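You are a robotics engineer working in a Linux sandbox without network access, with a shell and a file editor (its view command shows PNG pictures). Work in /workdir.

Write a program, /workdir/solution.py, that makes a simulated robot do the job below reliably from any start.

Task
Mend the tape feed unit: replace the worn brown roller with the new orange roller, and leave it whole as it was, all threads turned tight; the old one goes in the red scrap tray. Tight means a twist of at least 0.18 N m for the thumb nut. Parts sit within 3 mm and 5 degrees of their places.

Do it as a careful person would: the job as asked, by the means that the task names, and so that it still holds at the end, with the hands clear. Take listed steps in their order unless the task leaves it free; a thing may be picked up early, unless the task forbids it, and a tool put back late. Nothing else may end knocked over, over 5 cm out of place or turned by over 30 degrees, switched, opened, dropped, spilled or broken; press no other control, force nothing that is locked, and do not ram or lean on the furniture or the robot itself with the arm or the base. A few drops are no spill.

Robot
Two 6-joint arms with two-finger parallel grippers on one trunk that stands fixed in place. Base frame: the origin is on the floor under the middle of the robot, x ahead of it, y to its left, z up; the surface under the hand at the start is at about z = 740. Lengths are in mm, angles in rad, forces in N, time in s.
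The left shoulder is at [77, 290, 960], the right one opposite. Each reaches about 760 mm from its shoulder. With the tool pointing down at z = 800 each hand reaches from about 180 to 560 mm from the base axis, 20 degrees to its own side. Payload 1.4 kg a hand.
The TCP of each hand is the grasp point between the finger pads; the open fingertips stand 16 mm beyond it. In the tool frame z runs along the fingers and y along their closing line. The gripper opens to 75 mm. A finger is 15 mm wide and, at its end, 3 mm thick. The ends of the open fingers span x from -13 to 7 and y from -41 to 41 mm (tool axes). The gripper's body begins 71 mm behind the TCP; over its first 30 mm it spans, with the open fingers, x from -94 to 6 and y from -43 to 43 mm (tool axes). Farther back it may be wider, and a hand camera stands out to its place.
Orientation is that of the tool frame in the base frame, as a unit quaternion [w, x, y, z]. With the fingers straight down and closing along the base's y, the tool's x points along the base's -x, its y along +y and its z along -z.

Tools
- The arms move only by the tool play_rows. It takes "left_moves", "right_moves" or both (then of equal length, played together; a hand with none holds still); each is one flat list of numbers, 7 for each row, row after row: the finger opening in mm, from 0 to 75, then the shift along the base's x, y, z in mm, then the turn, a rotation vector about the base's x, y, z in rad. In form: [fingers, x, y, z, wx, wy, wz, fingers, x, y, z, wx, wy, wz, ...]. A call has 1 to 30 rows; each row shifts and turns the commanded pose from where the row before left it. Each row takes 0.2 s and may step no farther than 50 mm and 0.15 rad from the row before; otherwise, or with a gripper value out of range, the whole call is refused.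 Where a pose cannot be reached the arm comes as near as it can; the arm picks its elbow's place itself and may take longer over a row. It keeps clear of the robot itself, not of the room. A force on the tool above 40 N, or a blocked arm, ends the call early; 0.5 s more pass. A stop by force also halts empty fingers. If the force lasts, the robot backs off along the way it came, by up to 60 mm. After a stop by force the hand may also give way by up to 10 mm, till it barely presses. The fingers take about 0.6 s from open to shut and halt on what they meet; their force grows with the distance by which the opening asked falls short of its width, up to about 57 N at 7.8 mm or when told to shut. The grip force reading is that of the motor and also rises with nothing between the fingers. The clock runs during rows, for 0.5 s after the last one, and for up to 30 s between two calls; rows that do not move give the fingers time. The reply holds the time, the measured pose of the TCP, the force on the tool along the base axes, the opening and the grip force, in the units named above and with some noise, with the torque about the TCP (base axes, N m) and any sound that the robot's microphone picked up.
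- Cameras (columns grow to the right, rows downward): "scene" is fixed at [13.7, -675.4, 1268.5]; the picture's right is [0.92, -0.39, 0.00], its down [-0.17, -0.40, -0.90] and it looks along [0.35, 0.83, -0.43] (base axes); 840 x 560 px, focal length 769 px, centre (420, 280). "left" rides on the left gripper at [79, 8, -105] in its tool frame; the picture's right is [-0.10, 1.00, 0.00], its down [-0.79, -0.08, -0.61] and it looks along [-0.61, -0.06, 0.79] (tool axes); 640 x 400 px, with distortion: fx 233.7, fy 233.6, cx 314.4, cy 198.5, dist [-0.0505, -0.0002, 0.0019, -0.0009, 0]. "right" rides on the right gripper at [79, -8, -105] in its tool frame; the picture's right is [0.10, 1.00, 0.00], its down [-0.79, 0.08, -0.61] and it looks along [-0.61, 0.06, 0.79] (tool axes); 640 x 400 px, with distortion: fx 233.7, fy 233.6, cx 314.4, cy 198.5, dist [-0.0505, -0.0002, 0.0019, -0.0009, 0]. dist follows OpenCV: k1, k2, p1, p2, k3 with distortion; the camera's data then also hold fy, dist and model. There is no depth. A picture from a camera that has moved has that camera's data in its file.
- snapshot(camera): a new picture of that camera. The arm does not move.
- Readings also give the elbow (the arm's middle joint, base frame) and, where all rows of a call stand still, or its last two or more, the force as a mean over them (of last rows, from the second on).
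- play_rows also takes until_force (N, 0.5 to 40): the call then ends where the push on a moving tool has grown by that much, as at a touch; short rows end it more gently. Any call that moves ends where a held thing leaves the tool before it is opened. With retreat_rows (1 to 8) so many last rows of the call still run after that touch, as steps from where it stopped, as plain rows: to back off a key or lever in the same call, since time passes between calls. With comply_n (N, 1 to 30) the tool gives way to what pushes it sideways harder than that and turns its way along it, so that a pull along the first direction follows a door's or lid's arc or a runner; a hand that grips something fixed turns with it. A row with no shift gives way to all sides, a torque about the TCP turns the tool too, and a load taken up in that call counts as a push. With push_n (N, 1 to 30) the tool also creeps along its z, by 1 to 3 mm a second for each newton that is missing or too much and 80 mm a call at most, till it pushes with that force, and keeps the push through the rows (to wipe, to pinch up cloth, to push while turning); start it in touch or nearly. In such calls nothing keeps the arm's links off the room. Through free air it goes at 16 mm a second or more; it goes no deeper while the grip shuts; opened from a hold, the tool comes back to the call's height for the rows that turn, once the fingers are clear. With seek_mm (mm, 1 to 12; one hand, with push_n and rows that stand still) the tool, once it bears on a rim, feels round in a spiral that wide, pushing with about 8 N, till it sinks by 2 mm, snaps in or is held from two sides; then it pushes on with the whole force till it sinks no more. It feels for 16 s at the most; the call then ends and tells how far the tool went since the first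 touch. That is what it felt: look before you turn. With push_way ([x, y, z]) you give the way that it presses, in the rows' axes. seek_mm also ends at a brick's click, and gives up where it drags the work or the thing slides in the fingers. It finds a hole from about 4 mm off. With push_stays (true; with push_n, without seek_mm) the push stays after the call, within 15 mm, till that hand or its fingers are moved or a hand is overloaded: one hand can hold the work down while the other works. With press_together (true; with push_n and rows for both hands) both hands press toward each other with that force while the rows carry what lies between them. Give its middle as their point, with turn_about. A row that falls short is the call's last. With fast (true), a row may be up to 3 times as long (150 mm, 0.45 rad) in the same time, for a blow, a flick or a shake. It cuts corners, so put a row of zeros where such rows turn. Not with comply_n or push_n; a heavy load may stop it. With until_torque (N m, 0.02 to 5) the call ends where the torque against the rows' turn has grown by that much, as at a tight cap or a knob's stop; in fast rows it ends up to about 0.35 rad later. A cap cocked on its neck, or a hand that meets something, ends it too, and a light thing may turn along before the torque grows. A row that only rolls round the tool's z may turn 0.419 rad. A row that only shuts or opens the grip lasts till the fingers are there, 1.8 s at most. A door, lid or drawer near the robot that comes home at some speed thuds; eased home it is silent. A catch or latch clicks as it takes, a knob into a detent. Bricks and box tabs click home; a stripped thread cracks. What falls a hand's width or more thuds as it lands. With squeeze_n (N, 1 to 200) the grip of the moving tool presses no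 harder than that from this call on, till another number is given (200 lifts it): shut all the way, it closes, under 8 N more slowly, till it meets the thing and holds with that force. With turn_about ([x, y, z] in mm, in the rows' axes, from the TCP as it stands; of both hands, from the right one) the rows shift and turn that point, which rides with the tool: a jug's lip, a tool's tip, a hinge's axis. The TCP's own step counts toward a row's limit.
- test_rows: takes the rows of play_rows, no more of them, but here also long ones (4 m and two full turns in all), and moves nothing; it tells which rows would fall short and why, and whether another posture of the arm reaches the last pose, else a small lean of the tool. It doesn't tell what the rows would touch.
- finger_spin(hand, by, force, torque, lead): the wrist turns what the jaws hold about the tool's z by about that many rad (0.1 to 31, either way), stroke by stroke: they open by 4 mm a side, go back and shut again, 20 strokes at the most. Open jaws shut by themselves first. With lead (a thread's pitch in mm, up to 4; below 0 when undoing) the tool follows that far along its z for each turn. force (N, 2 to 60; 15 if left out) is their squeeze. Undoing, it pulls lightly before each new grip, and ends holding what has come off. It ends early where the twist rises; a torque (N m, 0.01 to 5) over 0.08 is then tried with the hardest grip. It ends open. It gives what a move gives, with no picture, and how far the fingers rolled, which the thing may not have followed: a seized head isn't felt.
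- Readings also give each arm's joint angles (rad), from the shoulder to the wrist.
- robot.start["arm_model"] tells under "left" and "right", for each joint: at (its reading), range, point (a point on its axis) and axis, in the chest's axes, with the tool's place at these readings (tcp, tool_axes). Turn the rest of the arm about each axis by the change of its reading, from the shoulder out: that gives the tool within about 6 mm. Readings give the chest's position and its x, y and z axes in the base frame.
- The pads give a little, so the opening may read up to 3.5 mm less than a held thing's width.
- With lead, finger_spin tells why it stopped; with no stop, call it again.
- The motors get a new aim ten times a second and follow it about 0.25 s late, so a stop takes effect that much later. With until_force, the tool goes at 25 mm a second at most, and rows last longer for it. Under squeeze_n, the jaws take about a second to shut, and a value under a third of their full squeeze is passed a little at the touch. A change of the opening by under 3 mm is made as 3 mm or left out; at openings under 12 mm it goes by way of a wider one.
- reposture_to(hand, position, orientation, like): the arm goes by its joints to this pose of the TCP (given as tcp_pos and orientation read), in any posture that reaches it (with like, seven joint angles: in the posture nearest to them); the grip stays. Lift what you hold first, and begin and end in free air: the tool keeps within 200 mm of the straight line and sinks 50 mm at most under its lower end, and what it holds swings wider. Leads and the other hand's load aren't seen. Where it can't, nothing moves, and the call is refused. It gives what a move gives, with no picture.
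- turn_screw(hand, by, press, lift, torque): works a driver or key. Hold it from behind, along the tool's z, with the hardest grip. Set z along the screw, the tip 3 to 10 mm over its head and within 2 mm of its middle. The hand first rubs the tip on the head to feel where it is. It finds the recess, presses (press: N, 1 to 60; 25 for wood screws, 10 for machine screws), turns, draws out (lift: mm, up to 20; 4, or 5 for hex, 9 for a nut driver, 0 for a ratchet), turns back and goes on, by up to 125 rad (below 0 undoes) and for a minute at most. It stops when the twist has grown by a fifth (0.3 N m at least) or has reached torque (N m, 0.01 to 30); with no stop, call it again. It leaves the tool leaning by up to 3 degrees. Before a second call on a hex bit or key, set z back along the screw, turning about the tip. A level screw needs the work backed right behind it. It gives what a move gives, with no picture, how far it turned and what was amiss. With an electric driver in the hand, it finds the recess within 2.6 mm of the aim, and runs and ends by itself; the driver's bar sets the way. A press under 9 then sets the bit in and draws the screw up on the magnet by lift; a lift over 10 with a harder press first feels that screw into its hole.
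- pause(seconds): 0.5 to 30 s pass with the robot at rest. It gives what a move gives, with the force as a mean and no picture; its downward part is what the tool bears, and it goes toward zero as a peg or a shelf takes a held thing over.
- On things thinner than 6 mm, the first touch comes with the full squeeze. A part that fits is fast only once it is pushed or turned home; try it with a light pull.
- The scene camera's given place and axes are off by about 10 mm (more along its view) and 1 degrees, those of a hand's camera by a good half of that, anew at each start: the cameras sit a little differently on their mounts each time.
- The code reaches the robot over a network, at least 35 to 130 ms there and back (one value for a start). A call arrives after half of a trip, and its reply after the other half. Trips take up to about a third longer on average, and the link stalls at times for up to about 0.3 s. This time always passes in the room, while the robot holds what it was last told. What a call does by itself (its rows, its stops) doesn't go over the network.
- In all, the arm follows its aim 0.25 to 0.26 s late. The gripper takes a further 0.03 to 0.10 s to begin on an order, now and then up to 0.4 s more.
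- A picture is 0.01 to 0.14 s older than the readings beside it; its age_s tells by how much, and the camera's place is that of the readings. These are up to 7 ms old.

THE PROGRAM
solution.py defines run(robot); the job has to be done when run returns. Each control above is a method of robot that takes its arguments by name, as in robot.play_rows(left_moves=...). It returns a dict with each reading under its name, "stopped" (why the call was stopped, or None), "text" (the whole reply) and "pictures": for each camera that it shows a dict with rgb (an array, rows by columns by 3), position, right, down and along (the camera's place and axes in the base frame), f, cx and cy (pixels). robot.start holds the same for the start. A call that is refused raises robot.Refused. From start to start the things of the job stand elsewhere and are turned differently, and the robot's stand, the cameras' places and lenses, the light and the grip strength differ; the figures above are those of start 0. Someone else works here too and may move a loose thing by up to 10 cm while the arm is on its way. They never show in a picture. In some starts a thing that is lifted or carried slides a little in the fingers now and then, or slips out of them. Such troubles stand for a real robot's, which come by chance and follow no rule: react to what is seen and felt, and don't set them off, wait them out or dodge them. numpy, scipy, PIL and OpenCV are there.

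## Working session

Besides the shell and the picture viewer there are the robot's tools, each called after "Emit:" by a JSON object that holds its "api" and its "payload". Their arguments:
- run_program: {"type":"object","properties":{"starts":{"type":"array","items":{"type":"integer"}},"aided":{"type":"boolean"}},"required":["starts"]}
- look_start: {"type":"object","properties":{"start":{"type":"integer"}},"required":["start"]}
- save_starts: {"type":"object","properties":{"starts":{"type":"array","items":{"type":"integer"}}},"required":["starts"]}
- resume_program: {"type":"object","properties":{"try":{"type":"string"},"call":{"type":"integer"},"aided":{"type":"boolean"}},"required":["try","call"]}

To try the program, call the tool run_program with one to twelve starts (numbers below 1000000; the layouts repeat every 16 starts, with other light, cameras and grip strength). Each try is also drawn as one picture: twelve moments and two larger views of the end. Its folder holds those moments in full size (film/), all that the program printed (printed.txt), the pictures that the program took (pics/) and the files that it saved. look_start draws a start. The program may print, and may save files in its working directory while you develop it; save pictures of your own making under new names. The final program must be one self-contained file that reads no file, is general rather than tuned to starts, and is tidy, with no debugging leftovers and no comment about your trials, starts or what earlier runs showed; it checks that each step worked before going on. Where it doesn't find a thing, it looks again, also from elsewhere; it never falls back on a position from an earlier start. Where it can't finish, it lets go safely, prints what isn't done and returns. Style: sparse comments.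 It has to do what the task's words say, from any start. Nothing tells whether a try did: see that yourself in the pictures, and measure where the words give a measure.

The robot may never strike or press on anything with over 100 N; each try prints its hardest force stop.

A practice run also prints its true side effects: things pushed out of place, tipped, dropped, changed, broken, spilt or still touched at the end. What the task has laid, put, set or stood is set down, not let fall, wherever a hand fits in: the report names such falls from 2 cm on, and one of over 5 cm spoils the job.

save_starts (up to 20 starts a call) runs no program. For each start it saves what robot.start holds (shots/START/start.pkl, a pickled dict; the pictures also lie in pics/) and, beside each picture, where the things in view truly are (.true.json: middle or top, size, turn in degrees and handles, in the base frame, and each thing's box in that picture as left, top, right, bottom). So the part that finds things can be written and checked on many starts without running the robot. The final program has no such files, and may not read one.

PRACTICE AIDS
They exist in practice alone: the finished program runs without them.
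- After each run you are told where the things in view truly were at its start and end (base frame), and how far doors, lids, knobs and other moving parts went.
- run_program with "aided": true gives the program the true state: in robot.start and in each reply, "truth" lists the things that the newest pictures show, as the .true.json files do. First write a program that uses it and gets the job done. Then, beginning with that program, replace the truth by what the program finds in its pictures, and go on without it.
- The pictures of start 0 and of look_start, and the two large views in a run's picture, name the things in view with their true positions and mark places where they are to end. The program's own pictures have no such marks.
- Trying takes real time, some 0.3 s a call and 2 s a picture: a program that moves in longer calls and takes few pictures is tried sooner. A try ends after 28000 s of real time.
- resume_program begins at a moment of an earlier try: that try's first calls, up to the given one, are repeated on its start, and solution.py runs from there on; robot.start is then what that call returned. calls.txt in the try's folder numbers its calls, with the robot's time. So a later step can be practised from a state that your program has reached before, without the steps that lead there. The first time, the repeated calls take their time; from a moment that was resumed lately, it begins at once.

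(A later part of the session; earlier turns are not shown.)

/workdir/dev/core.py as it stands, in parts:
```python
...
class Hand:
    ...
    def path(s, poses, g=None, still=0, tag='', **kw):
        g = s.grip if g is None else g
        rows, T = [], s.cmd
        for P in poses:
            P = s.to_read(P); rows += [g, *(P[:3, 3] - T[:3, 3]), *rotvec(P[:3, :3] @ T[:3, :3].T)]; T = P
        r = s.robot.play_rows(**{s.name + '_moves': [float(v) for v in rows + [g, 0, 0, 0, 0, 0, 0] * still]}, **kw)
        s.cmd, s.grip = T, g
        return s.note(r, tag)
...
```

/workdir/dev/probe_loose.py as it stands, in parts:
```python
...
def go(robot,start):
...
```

Emit:
{"api": "run_program", "payload": {"starts": [300,301,302,303,304,305,306,307,308,309,310,311]}}

```text
start 300: the program ran to its end; ended at 599 s after 363 calls; force stops 0; side effects: none; picture: runs/047_start300/film.png
truly, at the start (base frame, mm): blue pinch roller middle [467.0, -153.0, 794.0], turned -90.0 degrees; orange roller middle [453.0, -289.0, 751.0], turned 117.0 degrees; bearing bridge middle [467.0, -137.0, 814.0], turned -90.0 degrees; thumb nut middle [467.0, -75.0, 826.0], turned -90.0 degrees; thumb nut middle [467.0, -199.0, 826.0], turned -90.0 degrees; worn brown roller middle [467.0, -120.0, 791.0], turned -90.0 degrees; red scrap tray inside top [517.0, 163.0, 744.0], turned -87.0 degrees; red scrap tray middle [517.0, 163.0, 757.0], turned -87.0 degrees; leaflet middle [641.0, -170.0, 873.0], turned -84.0 degrees
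truly, at the end (base frame, mm): blue pinch roller middle [467.0, -153.0, 794.0], turned -90.0 degrees; orange roller middle [467.0, -120.0, 791.0], turned -93.0 degrees; bearing bridge middle [467.0, -137.0, 814.0], turned -90.0 degrees; thumb nut middle [467.0, -75.0, 826.0], turned -25.0 degrees; thumb nut middle [467.0, -199.0, 826.0], turned 169.0 degrees; worn brown roller middle [516.0, 164.0, 755.0], turned -90.0 degrees; red scrap tray inside top [517.0, 163.0, 744.0], turned -87.0 degrees; red scrap tray middle [517.0, 163.0, 757.0], turned -87.0 degrees; leaflet middle [641.0, -170.0, 873.0], turned -84.0 degrees
Done: find the unit, the new roller and the tray.
Done: take the first thumb nut off.
Done: take the second thumb nut off.
Done: take the bridge off.
Done: tell which roller is the worn one.
Done: put the worn roller in the scrap tray.
Done: put the orange roller on.
Done: put the bridge back.
Done: screw the first thumb nut tight.
Done: screw the second thumb nut tight.

start 301: the program ran to its end; ended at 559 s after 349 calls; force stops 0; side effects: none; picture: runs/047_start301/film.png
truly, at the start (base frame, mm): blue pinch roller middle [467.0, -103.0, 794.0], turned -90.0 degrees; orange roller middle [427.0, -425.0, 751.0], turned -115.0 degrees; bearing bridge middle [467.0, -87.0, 814.0], turned -90.0 degrees; thumb nut middle [467.0, -25.0, 826.0], turned -90.0 degrees; thumb nut middle [467.0, -149.0, 826.0], turned -90.0 degrees; worn brown roller middle [467.0, -70.0, 791.0], turned -90.0 degrees; red scrap tray inside top [517.0, 213.0, 744.0], turned -87.0 degrees; red scrap tray middle [517.0, 213.0, 757.0], turned -87.0 degrees
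truly, at the end (base frame, mm): blue pinch roller middle [467.0, -103.0, 794.0], turned -90.0 degrees; orange roller middle [467.0, -70.0, 791.0], turned -25.0 degrees; bearing bridge middle [467.0, -87.0, 814.0], turned -90.0 degrees; thumb nut middle [467.0, -25.0, 826.0], turned -60.0 degrees; thumb nut middle [467.0, -149.0, 826.0], turned -32.0 degrees; worn brown roller middle [517.0, 208.0, 755.0], turned -90.0 degrees; red scrap tray inside top [517.0, 213.0, 744.0], turned -87.0 degrees; red scrap tray middle [517.0, 213.0, 757.0], turned -87.0 degrees
Done: find the unit, the new roller and the tray.
Done: take the first thumb nut off.
Done: take the second thumb nut off.
Done: take the bridge off.
Done: tell which roller is the worn one.
Done: put the worn roller in the scrap tray.
Done: put the orange roller on.
Done: put the bridge back.
Done: screw the first thumb nut tight.
Done: screw the second thumb nut tight.

start 302: the program ran to its end; ended at 572 s after 342 calls; force stops 0; side effects: none; picture: runs/047_start302/film.png
truly, at the start (base frame, mm): blue pinch roller middle [467.0, -3.0, 794.0], turned -90.0 degrees; orange roller middle [331.0, -33.0, 751.0], turned 159.0 degrees; bearing bridge middle [467.0, 13.0, 814.0], turned -90.0 degrees; thumb nut middle [467.0, 75.0, 826.0], turned -90.0 degrees; thumb nut middle [467.0, -49.0, 826.0], turned -90.0 degrees; worn brown roller middle [467.0, 30.0, 791.0], turned -90.0 degrees; red scrap tray inside top [517.0, 313.0, 744.0], turned -87.0 degrees; red scrap tray middle [517.0, 313.0, 757.0], turned -87.0 degrees; leaflet middle [680.0, -123.0, 873.0], turned -79.0 degrees
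truly, at the end (base frame, mm): blue pinch roller middle [467.0, -3.0, 794.0], turned -90.0 degrees; orange roller middle [467.0, 30.0, 791.0], turned 69.0 degrees; bearing bridge middle [467.0, 13.0, 814.0], turned -91.0 degrees; thumb nut middle [467.0, 75.0, 826.0], turned -88.0 degrees; thumb nut middle [467.0, -49.0, 826.0], turned -72.0 degrees; worn brown roller middle [524.0, 318.0, 755.0], turned -75.0 degrees; red scrap tray inside top [523.0, 315.0, 744.0], turned -87.0 degrees; red scrap tray middle [523.0, 315.0, 757.0], turned -87.0 degrees
Done: find the unit, the new roller and the tray.
Done: take the first thumb nut off.
Done: take the second thumb nut off.
Done: take the bridge off.
Done: tell which roller is the worn one.
Done: put the worn roller in the scrap tray.
Done: put the orange roller on.
Done: put the bridge back.
Done: screw the first thumb nut tight.
Done: screw the second thumb nut tight.

start 303: the program ran to its end; ended at 541 s after 339 calls; force stops 0; side effects: none; picture: runs/047_start303/film.png
truly, at the start (base frame, mm): blue pinch roller middle [367.0, 47.0, 794.0], turned -90.0 degrees; orange roller middle [215.0, 18.0, 751.0], turned -36.0 degrees; bearing bridge middle [367.0, 63.0, 814.0], turned -90.0 degrees; thumb nut middle [367.0, 125.0, 826.0], turned -90.0 degrees; thumb nut middle [367.0, 1.0, 826.0], turned -90.0 degrees; worn brown roller middle [367.0, 80.0, 791.0], turned -90.0 degrees; red scrap tray inside top [417.0, 363.0, 744.0], turned -87.0 degrees; red scrap tray middle [417.0, 363.0, 757.0], turned -87.0 degrees; leaflet middle [656.0, 37.0, 873.0], turned -79.0 degrees
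truly, at the end (base frame, mm): blue pinch roller middle [367.0, 47.0, 794.0], turned -90.0 degrees; orange roller middle [367.0, 80.0, 791.0], turned -36.0 degrees; bearing bridge middle [367.0, 63.0, 814.0], turned -90.0 degrees; thumb nut middle [367.0, 125.0, 826.0], turned -85.0 degrees; thumb nut middle [367.0, 1.0, 826.0], turned -84.0 degrees; worn brown roller middle [410.0, 375.0, 755.0], turned -74.0 degrees; red scrap tray inside top [417.0, 363.0, 744.0], turned -87.0 degrees; red scrap tray middle [417.0, 363.0, 757.0], turned -87.0 degrees
Done: find the unit, the new roller and the tray.
Done: take the first thumb nut off.
Done: take the second thumb nut off.
Done: take the bridge off.
Done: tell which roller is the worn one.
Done: put the worn roller in the scrap tray.
Trying again: the left hand fell short.
Done: put the orange roller on.
Done: put the bridge back.
Done: screw the first thumb nut tight.
Done: screw the second thumb nut tight.

start 304: the program ran to its end; ended at 617 s after 369 calls; force stops 0; side effects: none; picture: runs/047_start304/film.png
truly, at the start (base frame, mm): blue pinch roller middle [367.0, -53.0, 794.0], turned -90.0 degrees; orange roller middle [273.0, 4.0, 751.0], turned 21.0 degrees; bearing bridge middle [367.0, -37.0, 814.0], turned -90.0 degrees; thumb nut middle [367.0, 25.0, 826.0], turned -90.0 degrees; thumb nut middle [367.0, -99.0, 826.0], turned -90.0 degrees; worn brown roller middle [367.0, -20.0, 791.0], turned -90.0 degrees; red scrap tray inside top [417.0, 263.0, 744.0], turned -87.0 degrees; leaflet middle [566.0, -110.0, 873.0], turned -94.0 degrees; red scrap tray middle [417.0, 263.0, 757.0], turned -87.0 degrees
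truly, at the end (base frame, mm): blue pinch roller middle [367.0, -53.0, 794.0], turned -90.0 degrees; orange roller middle [367.0, -20.0, 791.0], turned -5.0 degrees; bearing bridge middle [367.0, -37.0, 814.0], turned -90.0 degrees; thumb nut middle [367.0, 25.0, 826.0], turned -69.0 degrees; thumb nut middle [367.0, -99.0, 826.0], turned 79.0 degrees; worn brown roller middle [413.0, 268.0, 755.0], turned -95.0 degrees; red scrap tray inside top [417.0, 263.0, 744.0], turned -87.0 degrees; red scrap tray middle [417.0, 263.0, 757.0], turned -87.0 degrees; leaflet middle [566.0, -110.0, 873.0], turned -94.0 degrees
Done: find the unit, the new roller and the tray.
Done: take the first thumb nut off.
Trying again: the thumb nut slipped out of the fingers.
Done: take the second thumb nut off.
Done: take the bridge off.
Done: tell which roller is the worn one.
Done: put the worn roller in the scrap tray.
Trying again: the orange roller slipped out of the fingers.
Done: put the orange roller on.
Done: put the bridge back.
Done: screw the first thumb nut tight.
Done: screw the second thumb nut tight.

start 305: the program ran to its end; ended at 568 s after 340 calls; force stops 0; side effects: none; picture: runs/047_start305/film.png
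truly, at the start (base frame, mm): blue pinch roller middle [467.0, -3.0, 794.0], turned -90.0 degrees; orange roller middle [363.0, -53.0, 751.0], turned -35.0 degrees; bearing bridge middle [467.0, 13.0, 814.0], turned -90.0 degrees; thumb nut middle [467.0, 75.0, 826.0], turned -90.0 degrees; thumb nut middle [467.0, -49.0, 826.0], turned -90.0 degrees; worn brown roller middle [467.0, 30.0, 791.0], turned -90.0 degrees; red scrap tray inside top [517.0, 313.0, 744.0], turned -87.0 degrees; red scrap tray middle [517.0, 313.0, 757.0], turned -87.0 degrees
truly, at the end (base frame, mm): blue pinch roller middle [467.0, -3.0, 794.0], turned -90.0 degrees; orange roller middle [467.0, 30.0, 791.0], turned -125.0 degrees; bearing bridge middle [467.0, 13.0, 814.0], turned -90.0 degrees; thumb nut middle [467.0, 75.0, 826.0], turned -99.0 degrees; thumb nut middle [467.0, -49.0, 826.0], turned -82.0 degrees; worn brown roller middle [515.0, 315.0, 755.0], turned -75.0 degrees; red scrap tray inside top [517.0, 313.0, 744.0], turned -87.0 degrees; red scrap tray middle [517.0, 313.0, 757.0], turned -87.0 degrees
Done: find the unit, the new roller and the tray.
Done: take the first thumb nut off.
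Done: take the second thumb nut off.
Done: take the bridge off.
Done: tell which roller is the worn one.
Done: put the worn roller in the scrap tray.
Done: put the orange roller on.
Done: put the bridge back.
Done: screw the first thumb nut tight.
Done: screw the second thumb nut tight.

start 306: the program ran to its end; ended at 590 s after 369 calls; force stops 0; side effects: none; picture: runs/047_start306/film.png
truly, at the start (base frame, mm): blue pinch roller middle [367.0, 47.0, 794.0], turned -90.0 degrees; orange roller middle [226.0, 15.0, 751.0], turned 153.0 degrees; bearing bridge middle [367.0, 63.0, 814.0], turned -90.0 degrees; thumb nut middle [367.0, 125.0, 826.0], turned -90.0 degrees; thumb nut middle [367.0, 1.0, 826.0], turned -90.0 degrees; worn brown roller middle [367.0, 80.0, 791.0], turned -90.0 degrees; red scrap tray inside top [417.0, 363.0, 744.0], turned -87.0 degrees; red scrap tray middle [417.0, 363.0, 757.0], turned -87.0 degrees; leaflet middle [660.0, -12.0, 873.0], turned -86.0 degrees
truly, at the end (base frame, mm): blue pinch roller middle [367.0, 47.0, 794.0], turned -90.0 degrees; orange roller middle [367.0, 80.0, 791.0], turned -164.0 degrees; bearing bridge middle [367.0, 63.0, 814.0], turned -90.0 degrees; thumb nut middle [367.0, 125.0, 826.0], turned 81.0 degrees; thumb nut middle [367.0, 1.0, 826.0], turned -5.0 degrees; worn brown roller middle [420.0, 364.0, 755.0], turned -75.0 degrees; red scrap tray inside top [417.0, 363.0, 744.0], turned -87.0 degrees; red scrap tray middle [417.0, 363.0, 757.0], turned -87.0 degrees
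Done: find the unit, the new roller and the tray.
Done: take the first thumb nut off.
Done: take the second thumb nut off.
Done: take the bridge off.
Done: tell which roller is the worn one.
Done: put the worn roller in the scrap tray.
Done: put the orange roller on.
Done: put the bridge back.
Done: screw the first thumb nut tight.
Done: screw the second thumb nut tight.

start 307: the program ran to its end; ended at 550 s after 336 calls; force stops 0; side effects: none; picture: runs/047_start307/film.png
truly, at the start (base frame, mm): blue pinch roller middle [367.0, -103.0, 794.0], turned -90.0 degrees; orange roller middle [237.0, -138.0, 751.0], turned 128.0 degrees; bearing bridge middle [367.0, -87.0, 814.0], turned -90.0 degrees; thumb nut middle [367.0, -25.0, 826.0], turned -90.0 degrees; thumb nut middle [367.0, -149.0, 826.0], turned -90.0 degrees; worn brown roller middle [367.0, -70.0, 791.0], turned -90.0 degrees; red scrap tray inside top [417.0, 213.0, 744.0], turned -87.0 degrees; red scrap tray middle [417.0, 213.0, 757.0], turned -87.0 degrees; leaflet middle [648.0, -213.0, 873.0], turned -97.0 degrees
truly, at the end (base frame, mm): blue pinch roller middle [367.0, -103.0, 794.0], turned -90.0 degrees; orange roller middle [367.0, -70.0, 791.0], turned 128.0 degrees; bearing bridge middle [367.0, -87.0, 814.0], turned -90.0 degrees; thumb nut middle [367.0, -25.0, 826.0], turned -2.0 degrees; thumb nut middle [367.0, -149.0, 826.0], turned -159.0 degrees; worn brown roller middle [417.0, 206.0, 755.0], turned -91.0 degrees; red scrap tray inside top [417.0, 213.0, 744.0], turned -87.0 degrees; red scrap tray middle [417.0, 213.0, 757.0], turned -87.0 degrees; leaflet middle [648.0, -213.0, 873.0], turned -97.0 degrees
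Done: find the unit, the new roller and the tray.
Done: take the first thumb nut off.
Done: take the second thumb nut off.
Done: take the bridge off.
Done: tell which roller is the worn one.
Done: put the worn roller in the scrap tray.
Done: put the orange roller on.
Done: put the bridge back.
Done: screw the first thumb nut tight.
Done: screw the second thumb nut tight.

start 308: the program ran to its end; ended at 578 s after 354 calls; force stops 0; side effects: none; picture: runs/047_start308/film.png
truly, at the start (base frame, mm): blue pinch roller middle [367.0, -3.0, 794.0], turned -90.0 degrees; orange roller middle [284.0, -74.0, 751.0], turned -79.0 degrees; bearing bridge middle [367.0, 13.0, 814.0], turned -90.0 degrees; thumb nut middle [367.0, 75.0, 826.0], turned -90.0 degrees; thumb nut middle [367.0, -49.0, 826.0], turned -90.0 degrees; worn brown roller middle [367.0, 30.0, 791.0], turned -90.0 degrees; red scrap tray inside top [417.0, 313.0, 744.0], turned -87.0 degrees; red scrap tray middle [417.0, 313.0, 757.0], turned -87.0 degrees; leaflet middle [659.0, 129.0, 873.0], turned -88.0 degrees
truly, at the end (base frame, mm): blue pinch roller middle [367.0, -3.0, 794.0], turned -90.0 degrees; orange roller middle [367.0, 30.0, 791.0], turned -78.0 degrees; bearing bridge middle [367.0, 13.0, 814.0], turned -90.0 degrees; thumb nut middle [367.0, 75.0, 826.0], turned -93.0 degrees; thumb nut middle [367.0, -49.0, 826.0], turned -26.0 degrees; worn brown roller middle [422.0, 313.0, 755.0], turned -91.0 degrees; red scrap tray inside top [417.0, 313.0, 744.0], turned -87.0 degrees; red scrap tray middle [417.0, 313.0, 757.0], turned -87.0 degrees
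Done: find the unit, the new roller and the tray.
Done: take the first thumb nut off.
Done: take the second thumb nut off.
Done: take the bridge off.
Done: tell which roller is the worn one.
Done: put the worn roller in the scrap tray.
Done: put the orange roller on.
Done: put the bridge back.
Done: screw the first thumb nut tight.
Done: screw the second thumb nut tight.

start 309: the program ran to its end; ended at 644 s after 383 calls; force stops 0; side effects: none; picture: runs/047_start309/film.png
truly, at the start (base frame, mm): blue pinch roller middle [367.0, -103.0, 794.0], turned -90.0 degrees; orange roller middle [273.0, -149.0, 751.0], turned 33.0 degrees; bearing bridge middle [367.0, -87.0, 814.0], turned -90.0 degrees; thumb nut middle [367.0, -25.0, 826.0], turned -90.0 degrees; thumb nut middle [367.0, -149.0, 826.0], turned -90.0 degrees; worn brown roller middle [367.0, -70.0, 791.0], turned -90.0 degrees; red scrap tray inside top [417.0, 213.0, 744.0], turned -87.0 degrees; red scrap tray middle [417.0, 213.0, 757.0], turned -87.0 degrees; leaflet middle [684.0, -154.0, 873.0], turned -78.0 degrees
truly, at the end (base frame, mm): blue pinch roller middle [367.0, -103.0, 794.0], turned -90.0 degrees; orange roller middle [367.0, -70.0, 791.0], turned 32.0 degrees; bearing bridge middle [367.0, -87.0, 814.0], turned -90.0 degrees; thumb nut middle [367.0, -25.0, 826.0], turned -137.0 degrees; thumb nut middle [367.0, -149.0, 826.0], turned -30.0 degrees; worn brown roller middle [412.0, 217.0, 755.0], turned -90.0 degrees; red scrap tray inside top [417.0, 213.0, 744.0], turned -87.0 degrees; red scrap tray middle [417.0, 213.0, 757.0], turned -87.0 degrees
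Done: find the unit, the new roller and the tray.
Done: take the first thumb nut off.
Done: take the second thumb nut off.
Done: take the bridge off.
Done: tell which roller is the worn one.
Done: put the worn roller in the scrap tray.
Done: put the orange roller on.
Done: put the bridge back.
Done: screw the first thumb nut tight.
Done: screw the second thumb nut tight.

start 310: the program ran to its end; ended at 572 s after 338 calls; force stops 0; side effects: none; picture: runs/047_start310/film.png
truly, at the start (base frame, mm): blue pinch roller middle [417.0, -53.0, 794.0], turned -90.0 degrees; orange roller middle [352.0, -196.0, 751.0], turned -86.0 degrees; bearing bridge middle [417.0, -37.0, 814.0], turned -90.0 degrees; thumb nut middle [417.0, 25.0, 826.0], turned -90.0 degrees; thumb nut middle [417.0, -99.0, 826.0], turned -90.0 degrees; worn brown roller middle [417.0, -20.0, 791.0], turned -90.0 degrees; red scrap tray inside top [467.0, 263.0, 744.0], turned -87.0 degrees; red scrap tray middle [467.0, 263.0, 757.0], turned -87.0 degrees
truly, at the end (base frame, mm): blue pinch roller middle [417.0, -53.0, 794.0], turned -90.0 degrees; orange roller middle [417.0, -20.0, 791.0], turned 5.0 degrees; bearing bridge middle [417.0, -37.0, 814.0], turned -90.0 degrees; thumb nut middle [417.0, 25.0, 826.0], turned 64.0 degrees; thumb nut middle [417.0, -99.0, 826.0], turned 176.0 degrees; worn brown roller middle [471.0, 263.0, 755.0], turned -90.0 degrees; red scrap tray inside top [467.0, 263.0, 744.0], turned -87.0 degrees; red scrap tray middle [467.0, 263.0, 757.0], turned -87.0 degrees
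Done: find the unit, the new roller and the tray.
Done: take the first thumb nut off.
Done: take the second thumb nut off.
Done: take the bridge off.
Done: tell which roller is the worn one.
Done: put the worn roller in the scrap tray.
Done: put the orange roller on.
Done: put the bridge back.
Done: screw the first thumb nut tight.
Done: screw the second thumb nut tight.

start 311: the program ran to its end; ended at 546 s after 341 calls; force stops 0; side effects: none; picture: runs/047_start311/film.png
truly, at the start (base frame, mm): blue pinch roller middle [417.0, -3.0, 794.0], turned -90.0 degrees; orange roller middle [370.0, -294.0, 751.0], turned 101.0 degrees; bearing bridge middle [417.0, 13.0, 814.0], turned -90.0 degrees; thumb nut middle [417.0, 75.0, 826.0], turned -90.0 degrees; thumb nut middle [417.0, -49.0, 826.0], turned -90.0 degrees; worn brown roller middle [417.0, 30.0, 791.0], turned -90.0 degrees; red scrap tray inside top [467.0, 313.0, 744.0], turned -87.0 degrees; red scrap tray middle [467.0, 313.0, 757.0], turned -87.0 degrees; leaflet middle [687.0, -106.0, 873.0], turned -69.0 degrees
truly, at the end (base frame, mm): blue pinch roller middle [417.0, -3.0, 794.0], turned -90.0 degrees; orange roller middle [417.0, 30.0, 791.0], turned -169.0 degrees; bearing bridge middle [417.0, 13.0, 814.0], turned -90.0 degrees; thumb nut middle [417.0, 75.0, 826.0], turned -88.0 degrees; thumb nut middle [417.0, -49.0, 826.0], turned -25.0 degrees; worn brown roller middle [472.0, 314.0, 755.0], turned -91.0 degrees; red scrap tray inside top [467.0, 313.0, 744.0], turned -87.0 degrees; red scrap tray middle [467.0, 313.0, 757.0], turned -87.0 degrees
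Done: find the unit, the new roller and the tray.
Done: take the first thumb nut off.
Done: take the second thumb nut off.
Done: take the bridge off.
Done: tell which roller is the worn one.
Done: put the worn roller in the scrap tray.
Done: put the orange roller on.
Done: put the bridge back.
Done: screw the first thumb nut tight.
Done: screw the second thumb nut tight.
```

View /workdir/runs/047_start304/film.png

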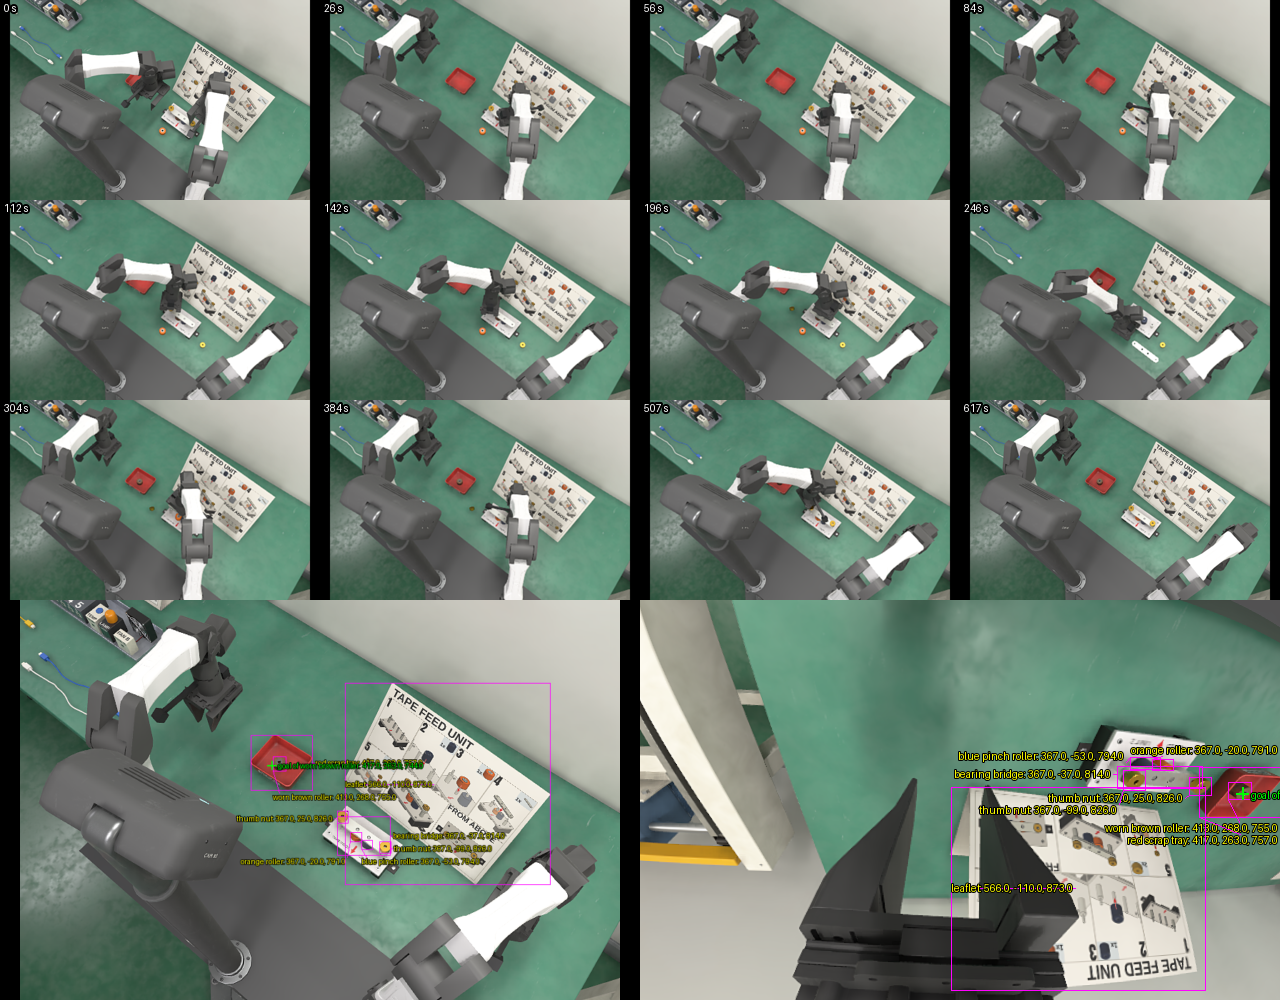

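```bash
cd /workdir; ls runs/047_start304 runs/047_start304/film; tail -5 runs/047_start304/calls.txt | cut -c1-300; cat dev/harness.py
```

```text
runs/047_start304:
calls.txt
film
film.png
pics
printed.txt
solution.py

runs/047_start304/film:
00_0s.png
01_26s.png
02_56s.png
03_84s.png
04_112s.png
05_142s.png
06_196s.png
07_246s.png
08_304s.png
09_384s.png
10_507s.png
11_617s.png
365 611.0 s play_rows
366 612.2 s play_rows
367 613.1 s play_rows
368 613.9 s play_rows
369 616.9 s play_rows
"""Dev only: records every reply, can replay an earlier try, prints details."""
import sys, pickle, os, time, traceback, json
sys.path.insert(0,'/workdir/dev')
import numpy as np
np.set_printoptions(precision=1,suppress=True,linewidth=220,legacy='1.25')
class End(BaseException): pass
class Rec:
    def __init__(s, robot, replay=None, upto=None):
        s.robot=robot; s.log=[]; s.old=[]; s.truth={}; s.n=0; s.Refused=getattr(robot,'Refused',type('R',(Exception,),{}))
        if replay:
            L=load(replay); s.start=L[0][2]; s.old=L[1:]
            if robot is not None: upto=min(range(1,len(L)),key=lambda i:abs(L[i][2].get('time',-9)-robot.start['time'])) if upto is None else upto
            if upto: s.old=s.old[:upto]
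        else: s.start=robot.start
        s.f=open('log.pkl','wb') if robot is not None else None
        s.keep('start',{},s.start)
    def keep(s,name,kw,r):
        if s.f: pickle.dump((name,kw,r),s.f); s.f.flush()
        s.last=r
    def __getattr__(s,name):
        def call(**kw):
            s.n+=1
            if s.old:
                n,k,r=s.old.pop(0)
                if n!=name or set(k)!=set(kw): print('REPLAY MISMATCH',s.n,n,name,list(k),list(kw)); raise End()
            elif s.robot is None: raise End()
            else: r=getattr(s.robot,name)(**kw)
            s.keep(name,kw,r); return r
        return call
def load(run):
    L=[]; f=open(f'/workdir/runs/{run}/log.pkl','rb')
    while True:
        try: L.append(pickle.load(f))
        except Exception: return L
def instrument(m,rec):
    deg=np.degrees
    def caller():
        f=sys._getframe(2); n=[]
        while f and len(n)<3:
            if f.f_code.co_filename.endswith('main.py') and f.f_code.co_name not in('<lambda>','attempt','run'): n.append(f.f_code.co_name)
            f=f.f_back
        return '<'.join(n)
    note=m.Hand.note
    def n2(s,r):
        note(s,r); h=s.name
        if hasattr(s,'aim'):
            T=s.pose(); x=[k for k in r if 'out of reach' in k]
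            print(f"#{rec.n} {r['time']:.1f} {h[0]} {caller()[5:]} pad {m.apply(T,m.PAD)} yaw {deg(m.yaw_of(T)):.0f} F {np.array(r[h+'_wrist_force'])} tq {r[h+'_wrist_torque'][2]} g {s.width}",(r['stopped'] or '')[:110],r[x[0]] if x else '',*[f'{k}: {r[k]}' for k in r if 'sound' in k or 'heard' in k or 'micro' in k])
    m.Hand.note=n2
    fit=m.View.fit
    def f2(s,outline,*a,**k):
        f=fit(s,outline,*a,**k); s.__dict__.setdefault('fits',[]).append((outline,f)); FITS.append((getattr(getattr(outline,'__self__',None),'name','fingers').split()[-1][:4],f)); return f
    m.View.fit=f2; FITS=[]
    def flush():
        F=sorted(FITS,key=lambda f:-f[1].merit)[:3] if len(FITS)>4 else FITS; t=(f'[{len(FITS)}] ' if len(FITS)>4 else '')+' '.join(f'{n} {f.match:.2f}({f.merit:.2f})/{f.seen:.2f}' for n,f in F); FITS.clear(); return t
    NAMES={'orange roller':'orange roller','worn roller':'worn brown roller','bridge':'bearing bridge','thumb nut':'thumb nut','scrap tray':'red scrap tray'}
    st=rec.start.get('truth'); U0=None
    if st:
        c=[t['centre'] for t in st if t['name']=='red scrap tray inside' and 0] 
        n=[t['centre'] for t in st if t['name']=='bearing bridge']
        if n: U0=np.array(n[0])-[0,-.5,34]
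    def vs(job,part,T):
        tr=[t for t in rec.last.get('truth') or [] if t['name']==NAMES[part.name]]
        if not tr or U0 is None: return ''
        p=m.apply(m.inv(job.unit.pose)@T,[0,0,part.height/2]); t=min(tr,key=lambda t:np.linalg.norm(t['centre']-U0-p))
        return f"err {p-(t['centre']-U0)} tilt {deg(np.arccos(np.clip(T[2,2],-1,1))):.0f}/{t['tilt']}"
    look=m.Job.look
    def l2(s,h):
        FITS.clear(); v=look(s,h); rec.view=v; rec.job=s
        if v is None: print("look None",flush()); return v
        t=f"#{rec.n} look {caller()} {flush()} sighted {v.sighted} shift {h.shift} {deg(m.rotvec(h.tilt))}"
        if h.holding:
            D=m.inv(h.part.grasp)@h.grasp; L=m.inv(s.unit.pose)@h.load_pose()
            t+=f" grasp {h.grasp[:3,3]-h.part.grasp[:3,3]} {deg(m.rotvec(h.grasp[:3,:3]@h.part.grasp[:3,:3].T))} load {L[:3,3]} {deg(m.yaw_of(L)):.1f} {vs(s,h.part,h.load_pose())}"
        print(t)
        if HOOK: HOOK[0](rec,s,h,v)
        return v
    m.Job.look=l2
    spot=m.Job.spot
    def s2(s,v,th,*a,**k):
        r=spot(s,v,th,*a,**k); print('     spot',th.name,r,flush(),(m.inv(s.unit.pose)@th.pose)[:3,3] if r else '',vs(s,th,th.pose) if r else ''); return r
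    m.Job.spot=s2
    lp=m.Job.lift_on_pin
    def p2(s,v,part):
        r=lp(s,v,part); print('     lift',r and round(r,2),flush(),vs(s,part,m.raised(part.seat,r)) if r is not None else ''); return r
    m.Job.lift_on_pin=p2
HOOK=[]
def module(path):
    import types
    m=types.ModuleType('main'); m.SRC=open(path).read(); exec(compile(m.SRC,'main.py','exec'),m.__dict__); return m
def go(robot,replay=None,upto=None,patch=None,current=False):
    if robot is not None:
        out=sys.stdout; f=open('details.txt','w')
        class Tee:
            def write(s,t):
                f.write(t); f.flush()
                if t.startswith(('Trying','Stopped','While','Traceback','  File','REPLAY')) or 'Error' in t: out.write(t[:150]+'\n')
            def flush(s): out.flush()
        sys.stdout=Tee()
        try: return go2(robot,replay,upto,patch,current)
        finally: sys.stdout=out
    return go2(robot,replay,upto,patch,current)
def go2(robot,replay=None,upto=None,patch=None,current=False):
    used=f'/workdir/runs/{replay}/used.txt'
    m=module(used if robot is None and not current and os.path.exists(used) else '/workdir/dev/main.py')
    if robot is not None: open('used.txt','w').write(m.SRC)
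    rec=Rec(robot,replay,upto); instrument(m,rec); rec.m=m
    if patch: patch(m,rec)
    t=time.time()
    try: m.run(rec)
    except End: print('END')
    except Exception: traceback.print_exc(file=sys.stdout)
    print('wall',time.time()-t)
    return rec
if __name__=='__main__': go(None,sys.argv[1],current=len(sys.argv)>2)
```

```bash
cd /workdir; cat dev/probe_loose.py; for s in 300 301 302 303 304 305 306 307 308 309 310 311; do echo -n "$s: "; tail -1 runs/047_start$s/calls.txt; done; grep -il "crack\|strip" runs/047_start*/printed.txt runs/047_start*/calls.txt
```

```text
"""Dev only: measures the twist at which each nut comes loose."""
import pickle, numpy as np, harness
def go(robot,start):
    m=harness.module('/workdir/dev/main.py')
    old=pickle.load(open(f'/workdir/shots/{start}/start.pkl','rb'))
    class R:
        Refused=robot.Refused
        def __getattr__(s,n): return getattr(robot,n)
    r=R(); st=dict(old); st.update(robot.pause(seconds=0.5))
    st['arm_model']=old['arm_model']
    st['pictures']={n:robot.snapshot(camera=n)['pictures'][n] for n in('left','right')}
    r.start=st
    job=m.Job(r)
    for hand in job.hands[::-1]:
        for T in job.viewpoints(hand):
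            hand.travel(T,75); view=job.look(hand)
            if view and job.spot_unit(hand,view): break
        job.map_table(view); hand.travel(hand.rest_pose,0)
    for nut in job.nuts:
        hand=job.nut_hand(nut); job.other(hand).rest(); hand.prepare(nut); low,high=job.swing(hand,nut)
        v=job.reach_in(hand,nut.seat,low); print('lift',job.lift_on_pin(v,nut))
        free=[]
        for k in range(1,9):
            hand.play([(nut.opening,hand.pose_for(nut.seat,low+.03*k))]); free.append(hand.torque)
        hand.shut(squeeze=200); tq=[]; yaw=[]
        for k in range(9,45):
            hand.play([(0,hand.pose_for(nut.seat,low+.03*k))]); tq.append(hand.torque); yaw.append(np.degrees(m.wrap(low+.03*k-m.yaw_of(hand.pose()))))
        print(hand.name,'free',np.round(free,2).tolist()); print(' held',np.round(tq,2).tolist()); print(' lag',np.round(yaw,1).tolist())
        hand.release(); hand.move(m.aloft(hand.pose()))
300: 363 599.3 s play_rows
301: 349 559.0 s play_rows
302: 342 571.5 s play_rows
303: 339 540.5 s play_rows
304: 369 616.9 s play_rows
305: 340 567.5 s play_rows
306: 369 590.3 s play_rows
307: 336 550.1 s play_rows
308: 354 578.4 s play_rows
309: 383 643.7 s play_rows
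310: 338 572.0 s play_rows
311: 341 545.9 s play_rows
```

Emit:
{"api": "save_starts", "payload": {"starts": [304,309,311]}}

```text
shots/304: start.pkl, pics/000_scene.true.json, pics/000_right.true.json, pics/000_left.true.json
shots/309: start.pkl, pics/000_scene.true.json, pics/000_right.true.json, pics/000_left.true.json
shots/311: start.pkl, pics/000_scene.true.json, pics/000_right.true.json, pics/000_left.true.json
```

```bash
cd /workdir; md5sum solution.py dev/main.py; cat > solution.py <<'E'
import sys; sys.path.insert(0,'/workdir/dev')
import probe_loose
def run(robot): probe_loose.go(robot,304)
E
```

```text
7bec1900396fb13fdcb6e87c0a67b53a  solution.py
7bec1900396fb13fdcb6e87c0a67b53a  dev/main.py
```

Emit:
{"api": "resume_program", "payload": {"try": "047_start304", "call": 369}}

```text
start 304: the program ran to its end; ended at 722 s after 114 calls; force stops 0; side effects: none; picture: runs/049_start304/film.png
truly, at the start (base frame, mm): blue pinch roller middle [367.0, -53.0, 794.0], turned -90.0 degrees; orange roller middle [273.0, 4.0, 751.0], turned 21.0 degrees; bearing bridge middle [367.0, -37.0, 814.0], turned -90.0 degrees; thumb nut middle [367.0, 25.0, 826.0], turned -90.0 degrees; thumb nut middle [367.0, -99.0, 826.0], turned -90.0 degrees; worn brown roller middle [367.0, -20.0, 791.0], turned -90.0 degrees; red scrap tray inside top [417.0, 263.0, 744.0], turned -87.0 degrees; leaflet middle [566.0, -110.0, 873.0], turned -94.0 degrees; red scrap tray middle [417.0, 263.0, 757.0], turned -87.0 degrees
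truly, at the end (base frame, mm): blue pinch roller middle [367.0, -53.0, 794.0], turned -90.0 degrees; orange roller middle [367.0, -20.0, 791.0], turned -5.0 degrees; bearing bridge middle [367.0, -37.0, 814.0], turned -90.0 degrees; thumb nut middle [367.0, 25.0, 826.0], turned -7.0 degrees; thumb nut middle [367.0, -99.0, 826.0], turned 135.0 degrees; worn brown roller middle [413.0, 268.0, 755.0], turned -95.0 degrees; red scrap tray inside top [417.0, 263.0, 744.0], turned -87.0 degrees; leaflet middle [566.0, -110.0, 873.0], turned -94.0 degrees; red scrap tray middle [417.0, 263.0, 757.0], turned -87.0 degrees
lift 0.23816216693525405
right free [-0.06, -0.06, -0.02, -0.05, -0.04, -0.04, -0.01, -0.11]
 held [-0.23, -0.39, -0.32, -0.34, -0.38, -0.4, -0.45, -0.37, -0.24, -0.34, -0.37, -0.28, -0.29, -0.24, -0.22, -0.2, -0.17, -0.14, -0.16, -0.11, -0.1, -0.1, -0.1, -0.12, -0.12, -0.09, -0.09, -0.09, -0.07, -0.11, -0.07, -0.09, -0.12, -0.06, -0.09, -0.09]
 lag [1.6, 2.1, 2.2, 2.5, 2.6, 2.8, 2.8, 2.5, 1.8, 1.8, 2.1, 1.9, 1.9, 1.6, 1.8, 1.4, 1.4, 1.6, 1.0, 1.4, 1.2, 1.2, 0.9, 1.2, 0.7, 0.9, 1.2, 0.7, 0.7, 0.9, 0.9, 0.5, 0.5, 0.5, 0.8, 0.9]
lift 0.22762602967519285
left free [-0.03, -0.03, -0.09, -0.04, -0.07, -0.04, 0.01, -0.07]
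 held [-0.24, -0.37, -0.36, -0.35, -0.33, -0.23, -0.31, -0.22, -0.22, -0.18, -0.19, -0.13, -0.16, -0.11, -0.14, -0.14, -0.14, -0.09, -0.1, -0.11, -0.11, -0.1, -0.07, -0.12, -0.07, -0.08, -0.07, -0.07, -0.09, -0.07, -0.12, -0.06, -0.1, -0.11, -0.11, -0.11]
 lag [1.9, 2.4, 2.6, 2.1, 2.4, 2.0, 2.0, 1.6, 1.8, 2.1, 1.4, 1.7, 1.9, 1.2, 1.5, 1.2, 1.4, 1.3, 1.1, 1.3, 1.1, 1.2, 1.0, 1.1, 1.1, 1.1, 1.0, 0.7, 1.1, 1.0, 1.1, 1.0, 0.8, 1.4, 0.9, 1.1]
```

```bash
cd /workdir; sed -i 's/304/309/' solution.py; cat solution.py
```

```text
import sys; sys.path.insert(0,'/workdir/dev')
import probe_loose
def run(robot): probe_loose.go(robot,309)
```

Emit:
{"api": "resume_program", "payload": {"try": "047_start309", "call": 383}}

```text
start 309: the program ran to its end; ended at 750 s after 113 calls; force stops 0; side effects: none; picture: runs/050_start309/film.png
truly, at the start (base frame, mm): blue pinch roller middle [367.0, -103.0, 794.0], turned -90.0 degrees; orange roller middle [273.0, -149.0, 751.0], turned 33.0 degrees; bearing bridge middle [367.0, -87.0, 814.0], turned -90.0 degrees; thumb nut middle [367.0, -25.0, 826.0], turned -90.0 degrees; thumb nut middle [367.0, -149.0, 826.0], turned -90.0 degrees; worn brown roller middle [367.0, -70.0, 791.0], turned -90.0 degrees; red scrap tray inside top [417.0, 213.0, 744.0], turned -87.0 degrees; red scrap tray middle [417.0, 213.0, 757.0], turned -87.0 degrees; leaflet middle [684.0, -154.0, 873.0], turned -78.0 degrees
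truly, at the end (base frame, mm): blue pinch roller middle [367.0, -103.0, 794.0], turned -90.0 degrees; orange roller middle [367.0, -70.0, 791.0], turned 32.0 degrees; bearing bridge middle [367.0, -87.0, 814.0], turned -90.0 degrees; thumb nut middle [367.0, -25.0, 826.0], turned -76.0 degrees; thumb nut middle [367.0, -149.0, 826.0], turned 32.0 degrees; worn brown roller middle [412.0, 217.0, 755.0], turned -90.0 degrees; red scrap tray inside top [417.0, 213.0, 744.0], turned -87.0 degrees; red scrap tray middle [417.0, 213.0, 757.0], turned -87.0 degrees; leaflet middle [684.0, -154.0, 873.0], turned -78.0 degrees
lift -0.9637804274926083
right free [-0.04, -0.06, -0.03, -0.04, 0.0, -0.02, -0.01, -0.04]
 held [-0.3, -0.41, -0.36, -0.33, -0.28, -0.3, -0.31, -0.23, -0.27, -0.19, -0.24, -0.19, -0.18, -0.16, -0.16, -0.12, -0.12, -0.1, -0.11, -0.13, -0.09, -0.13, -0.1, -0.07, -0.09, -0.11, -0.07, -0.1, -0.06, -0.1, -0.1, -0.06, -0.09, -0.1, -0.06, -0.08]
 lag [1.7, 2.3, 2.3, 2.0, 1.6, 1.9, 1.6, 1.7, 1.5, 1.3, 1.5, 1.3, 1.1, 1.0, 1.1, 0.7, 0.5, 1.2, 0.9, 1.1, 0.6, 0.8, 1.0, 0.6, 0.8, 0.9, 0.9, 0.8, 0.5, 0.7, 0.4, 0.8, 0.3, 0.6, 0.5, 0.8]
lift 0.41092600572793003
right free [-0.05, -0.06, -0.02, -0.03, -0.05, -0.01, -0.05, -0.05]
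 held [-0.18, -0.18, -0.21, -0.17, -0.19, -0.22, -0.22, -0.23, -0.18, -0.15, -0.18, -0.2, -0.12, -0.15, -0.2, -0.16, -0.19, -0.19, -0.13, -0.1, -0.13, -0.13, -0.09, -0.1, -0.12, -0.1, -0.07, -0.15, -0.15, -0.1, -0.1, -0.07, -0.13, -0.12, -0.14, -0.1]
 lag [1.4, 1.6, 1.7, 1.4, 1.7, 1.7, 2.0, 1.6, 1.5, 1.6, 1.6, 0.9, 1.4, 1.0, 1.1, 1.2, 1.9, 1.6, 1.0, 0.9, 0.9, 1.1, 0.8, 1.1, 0.9, 0.9, 0.7, 1.1, 1.0, 1.0, 1.0, 1.0, 0.9, 0.8, 1.0, 0.9]
```

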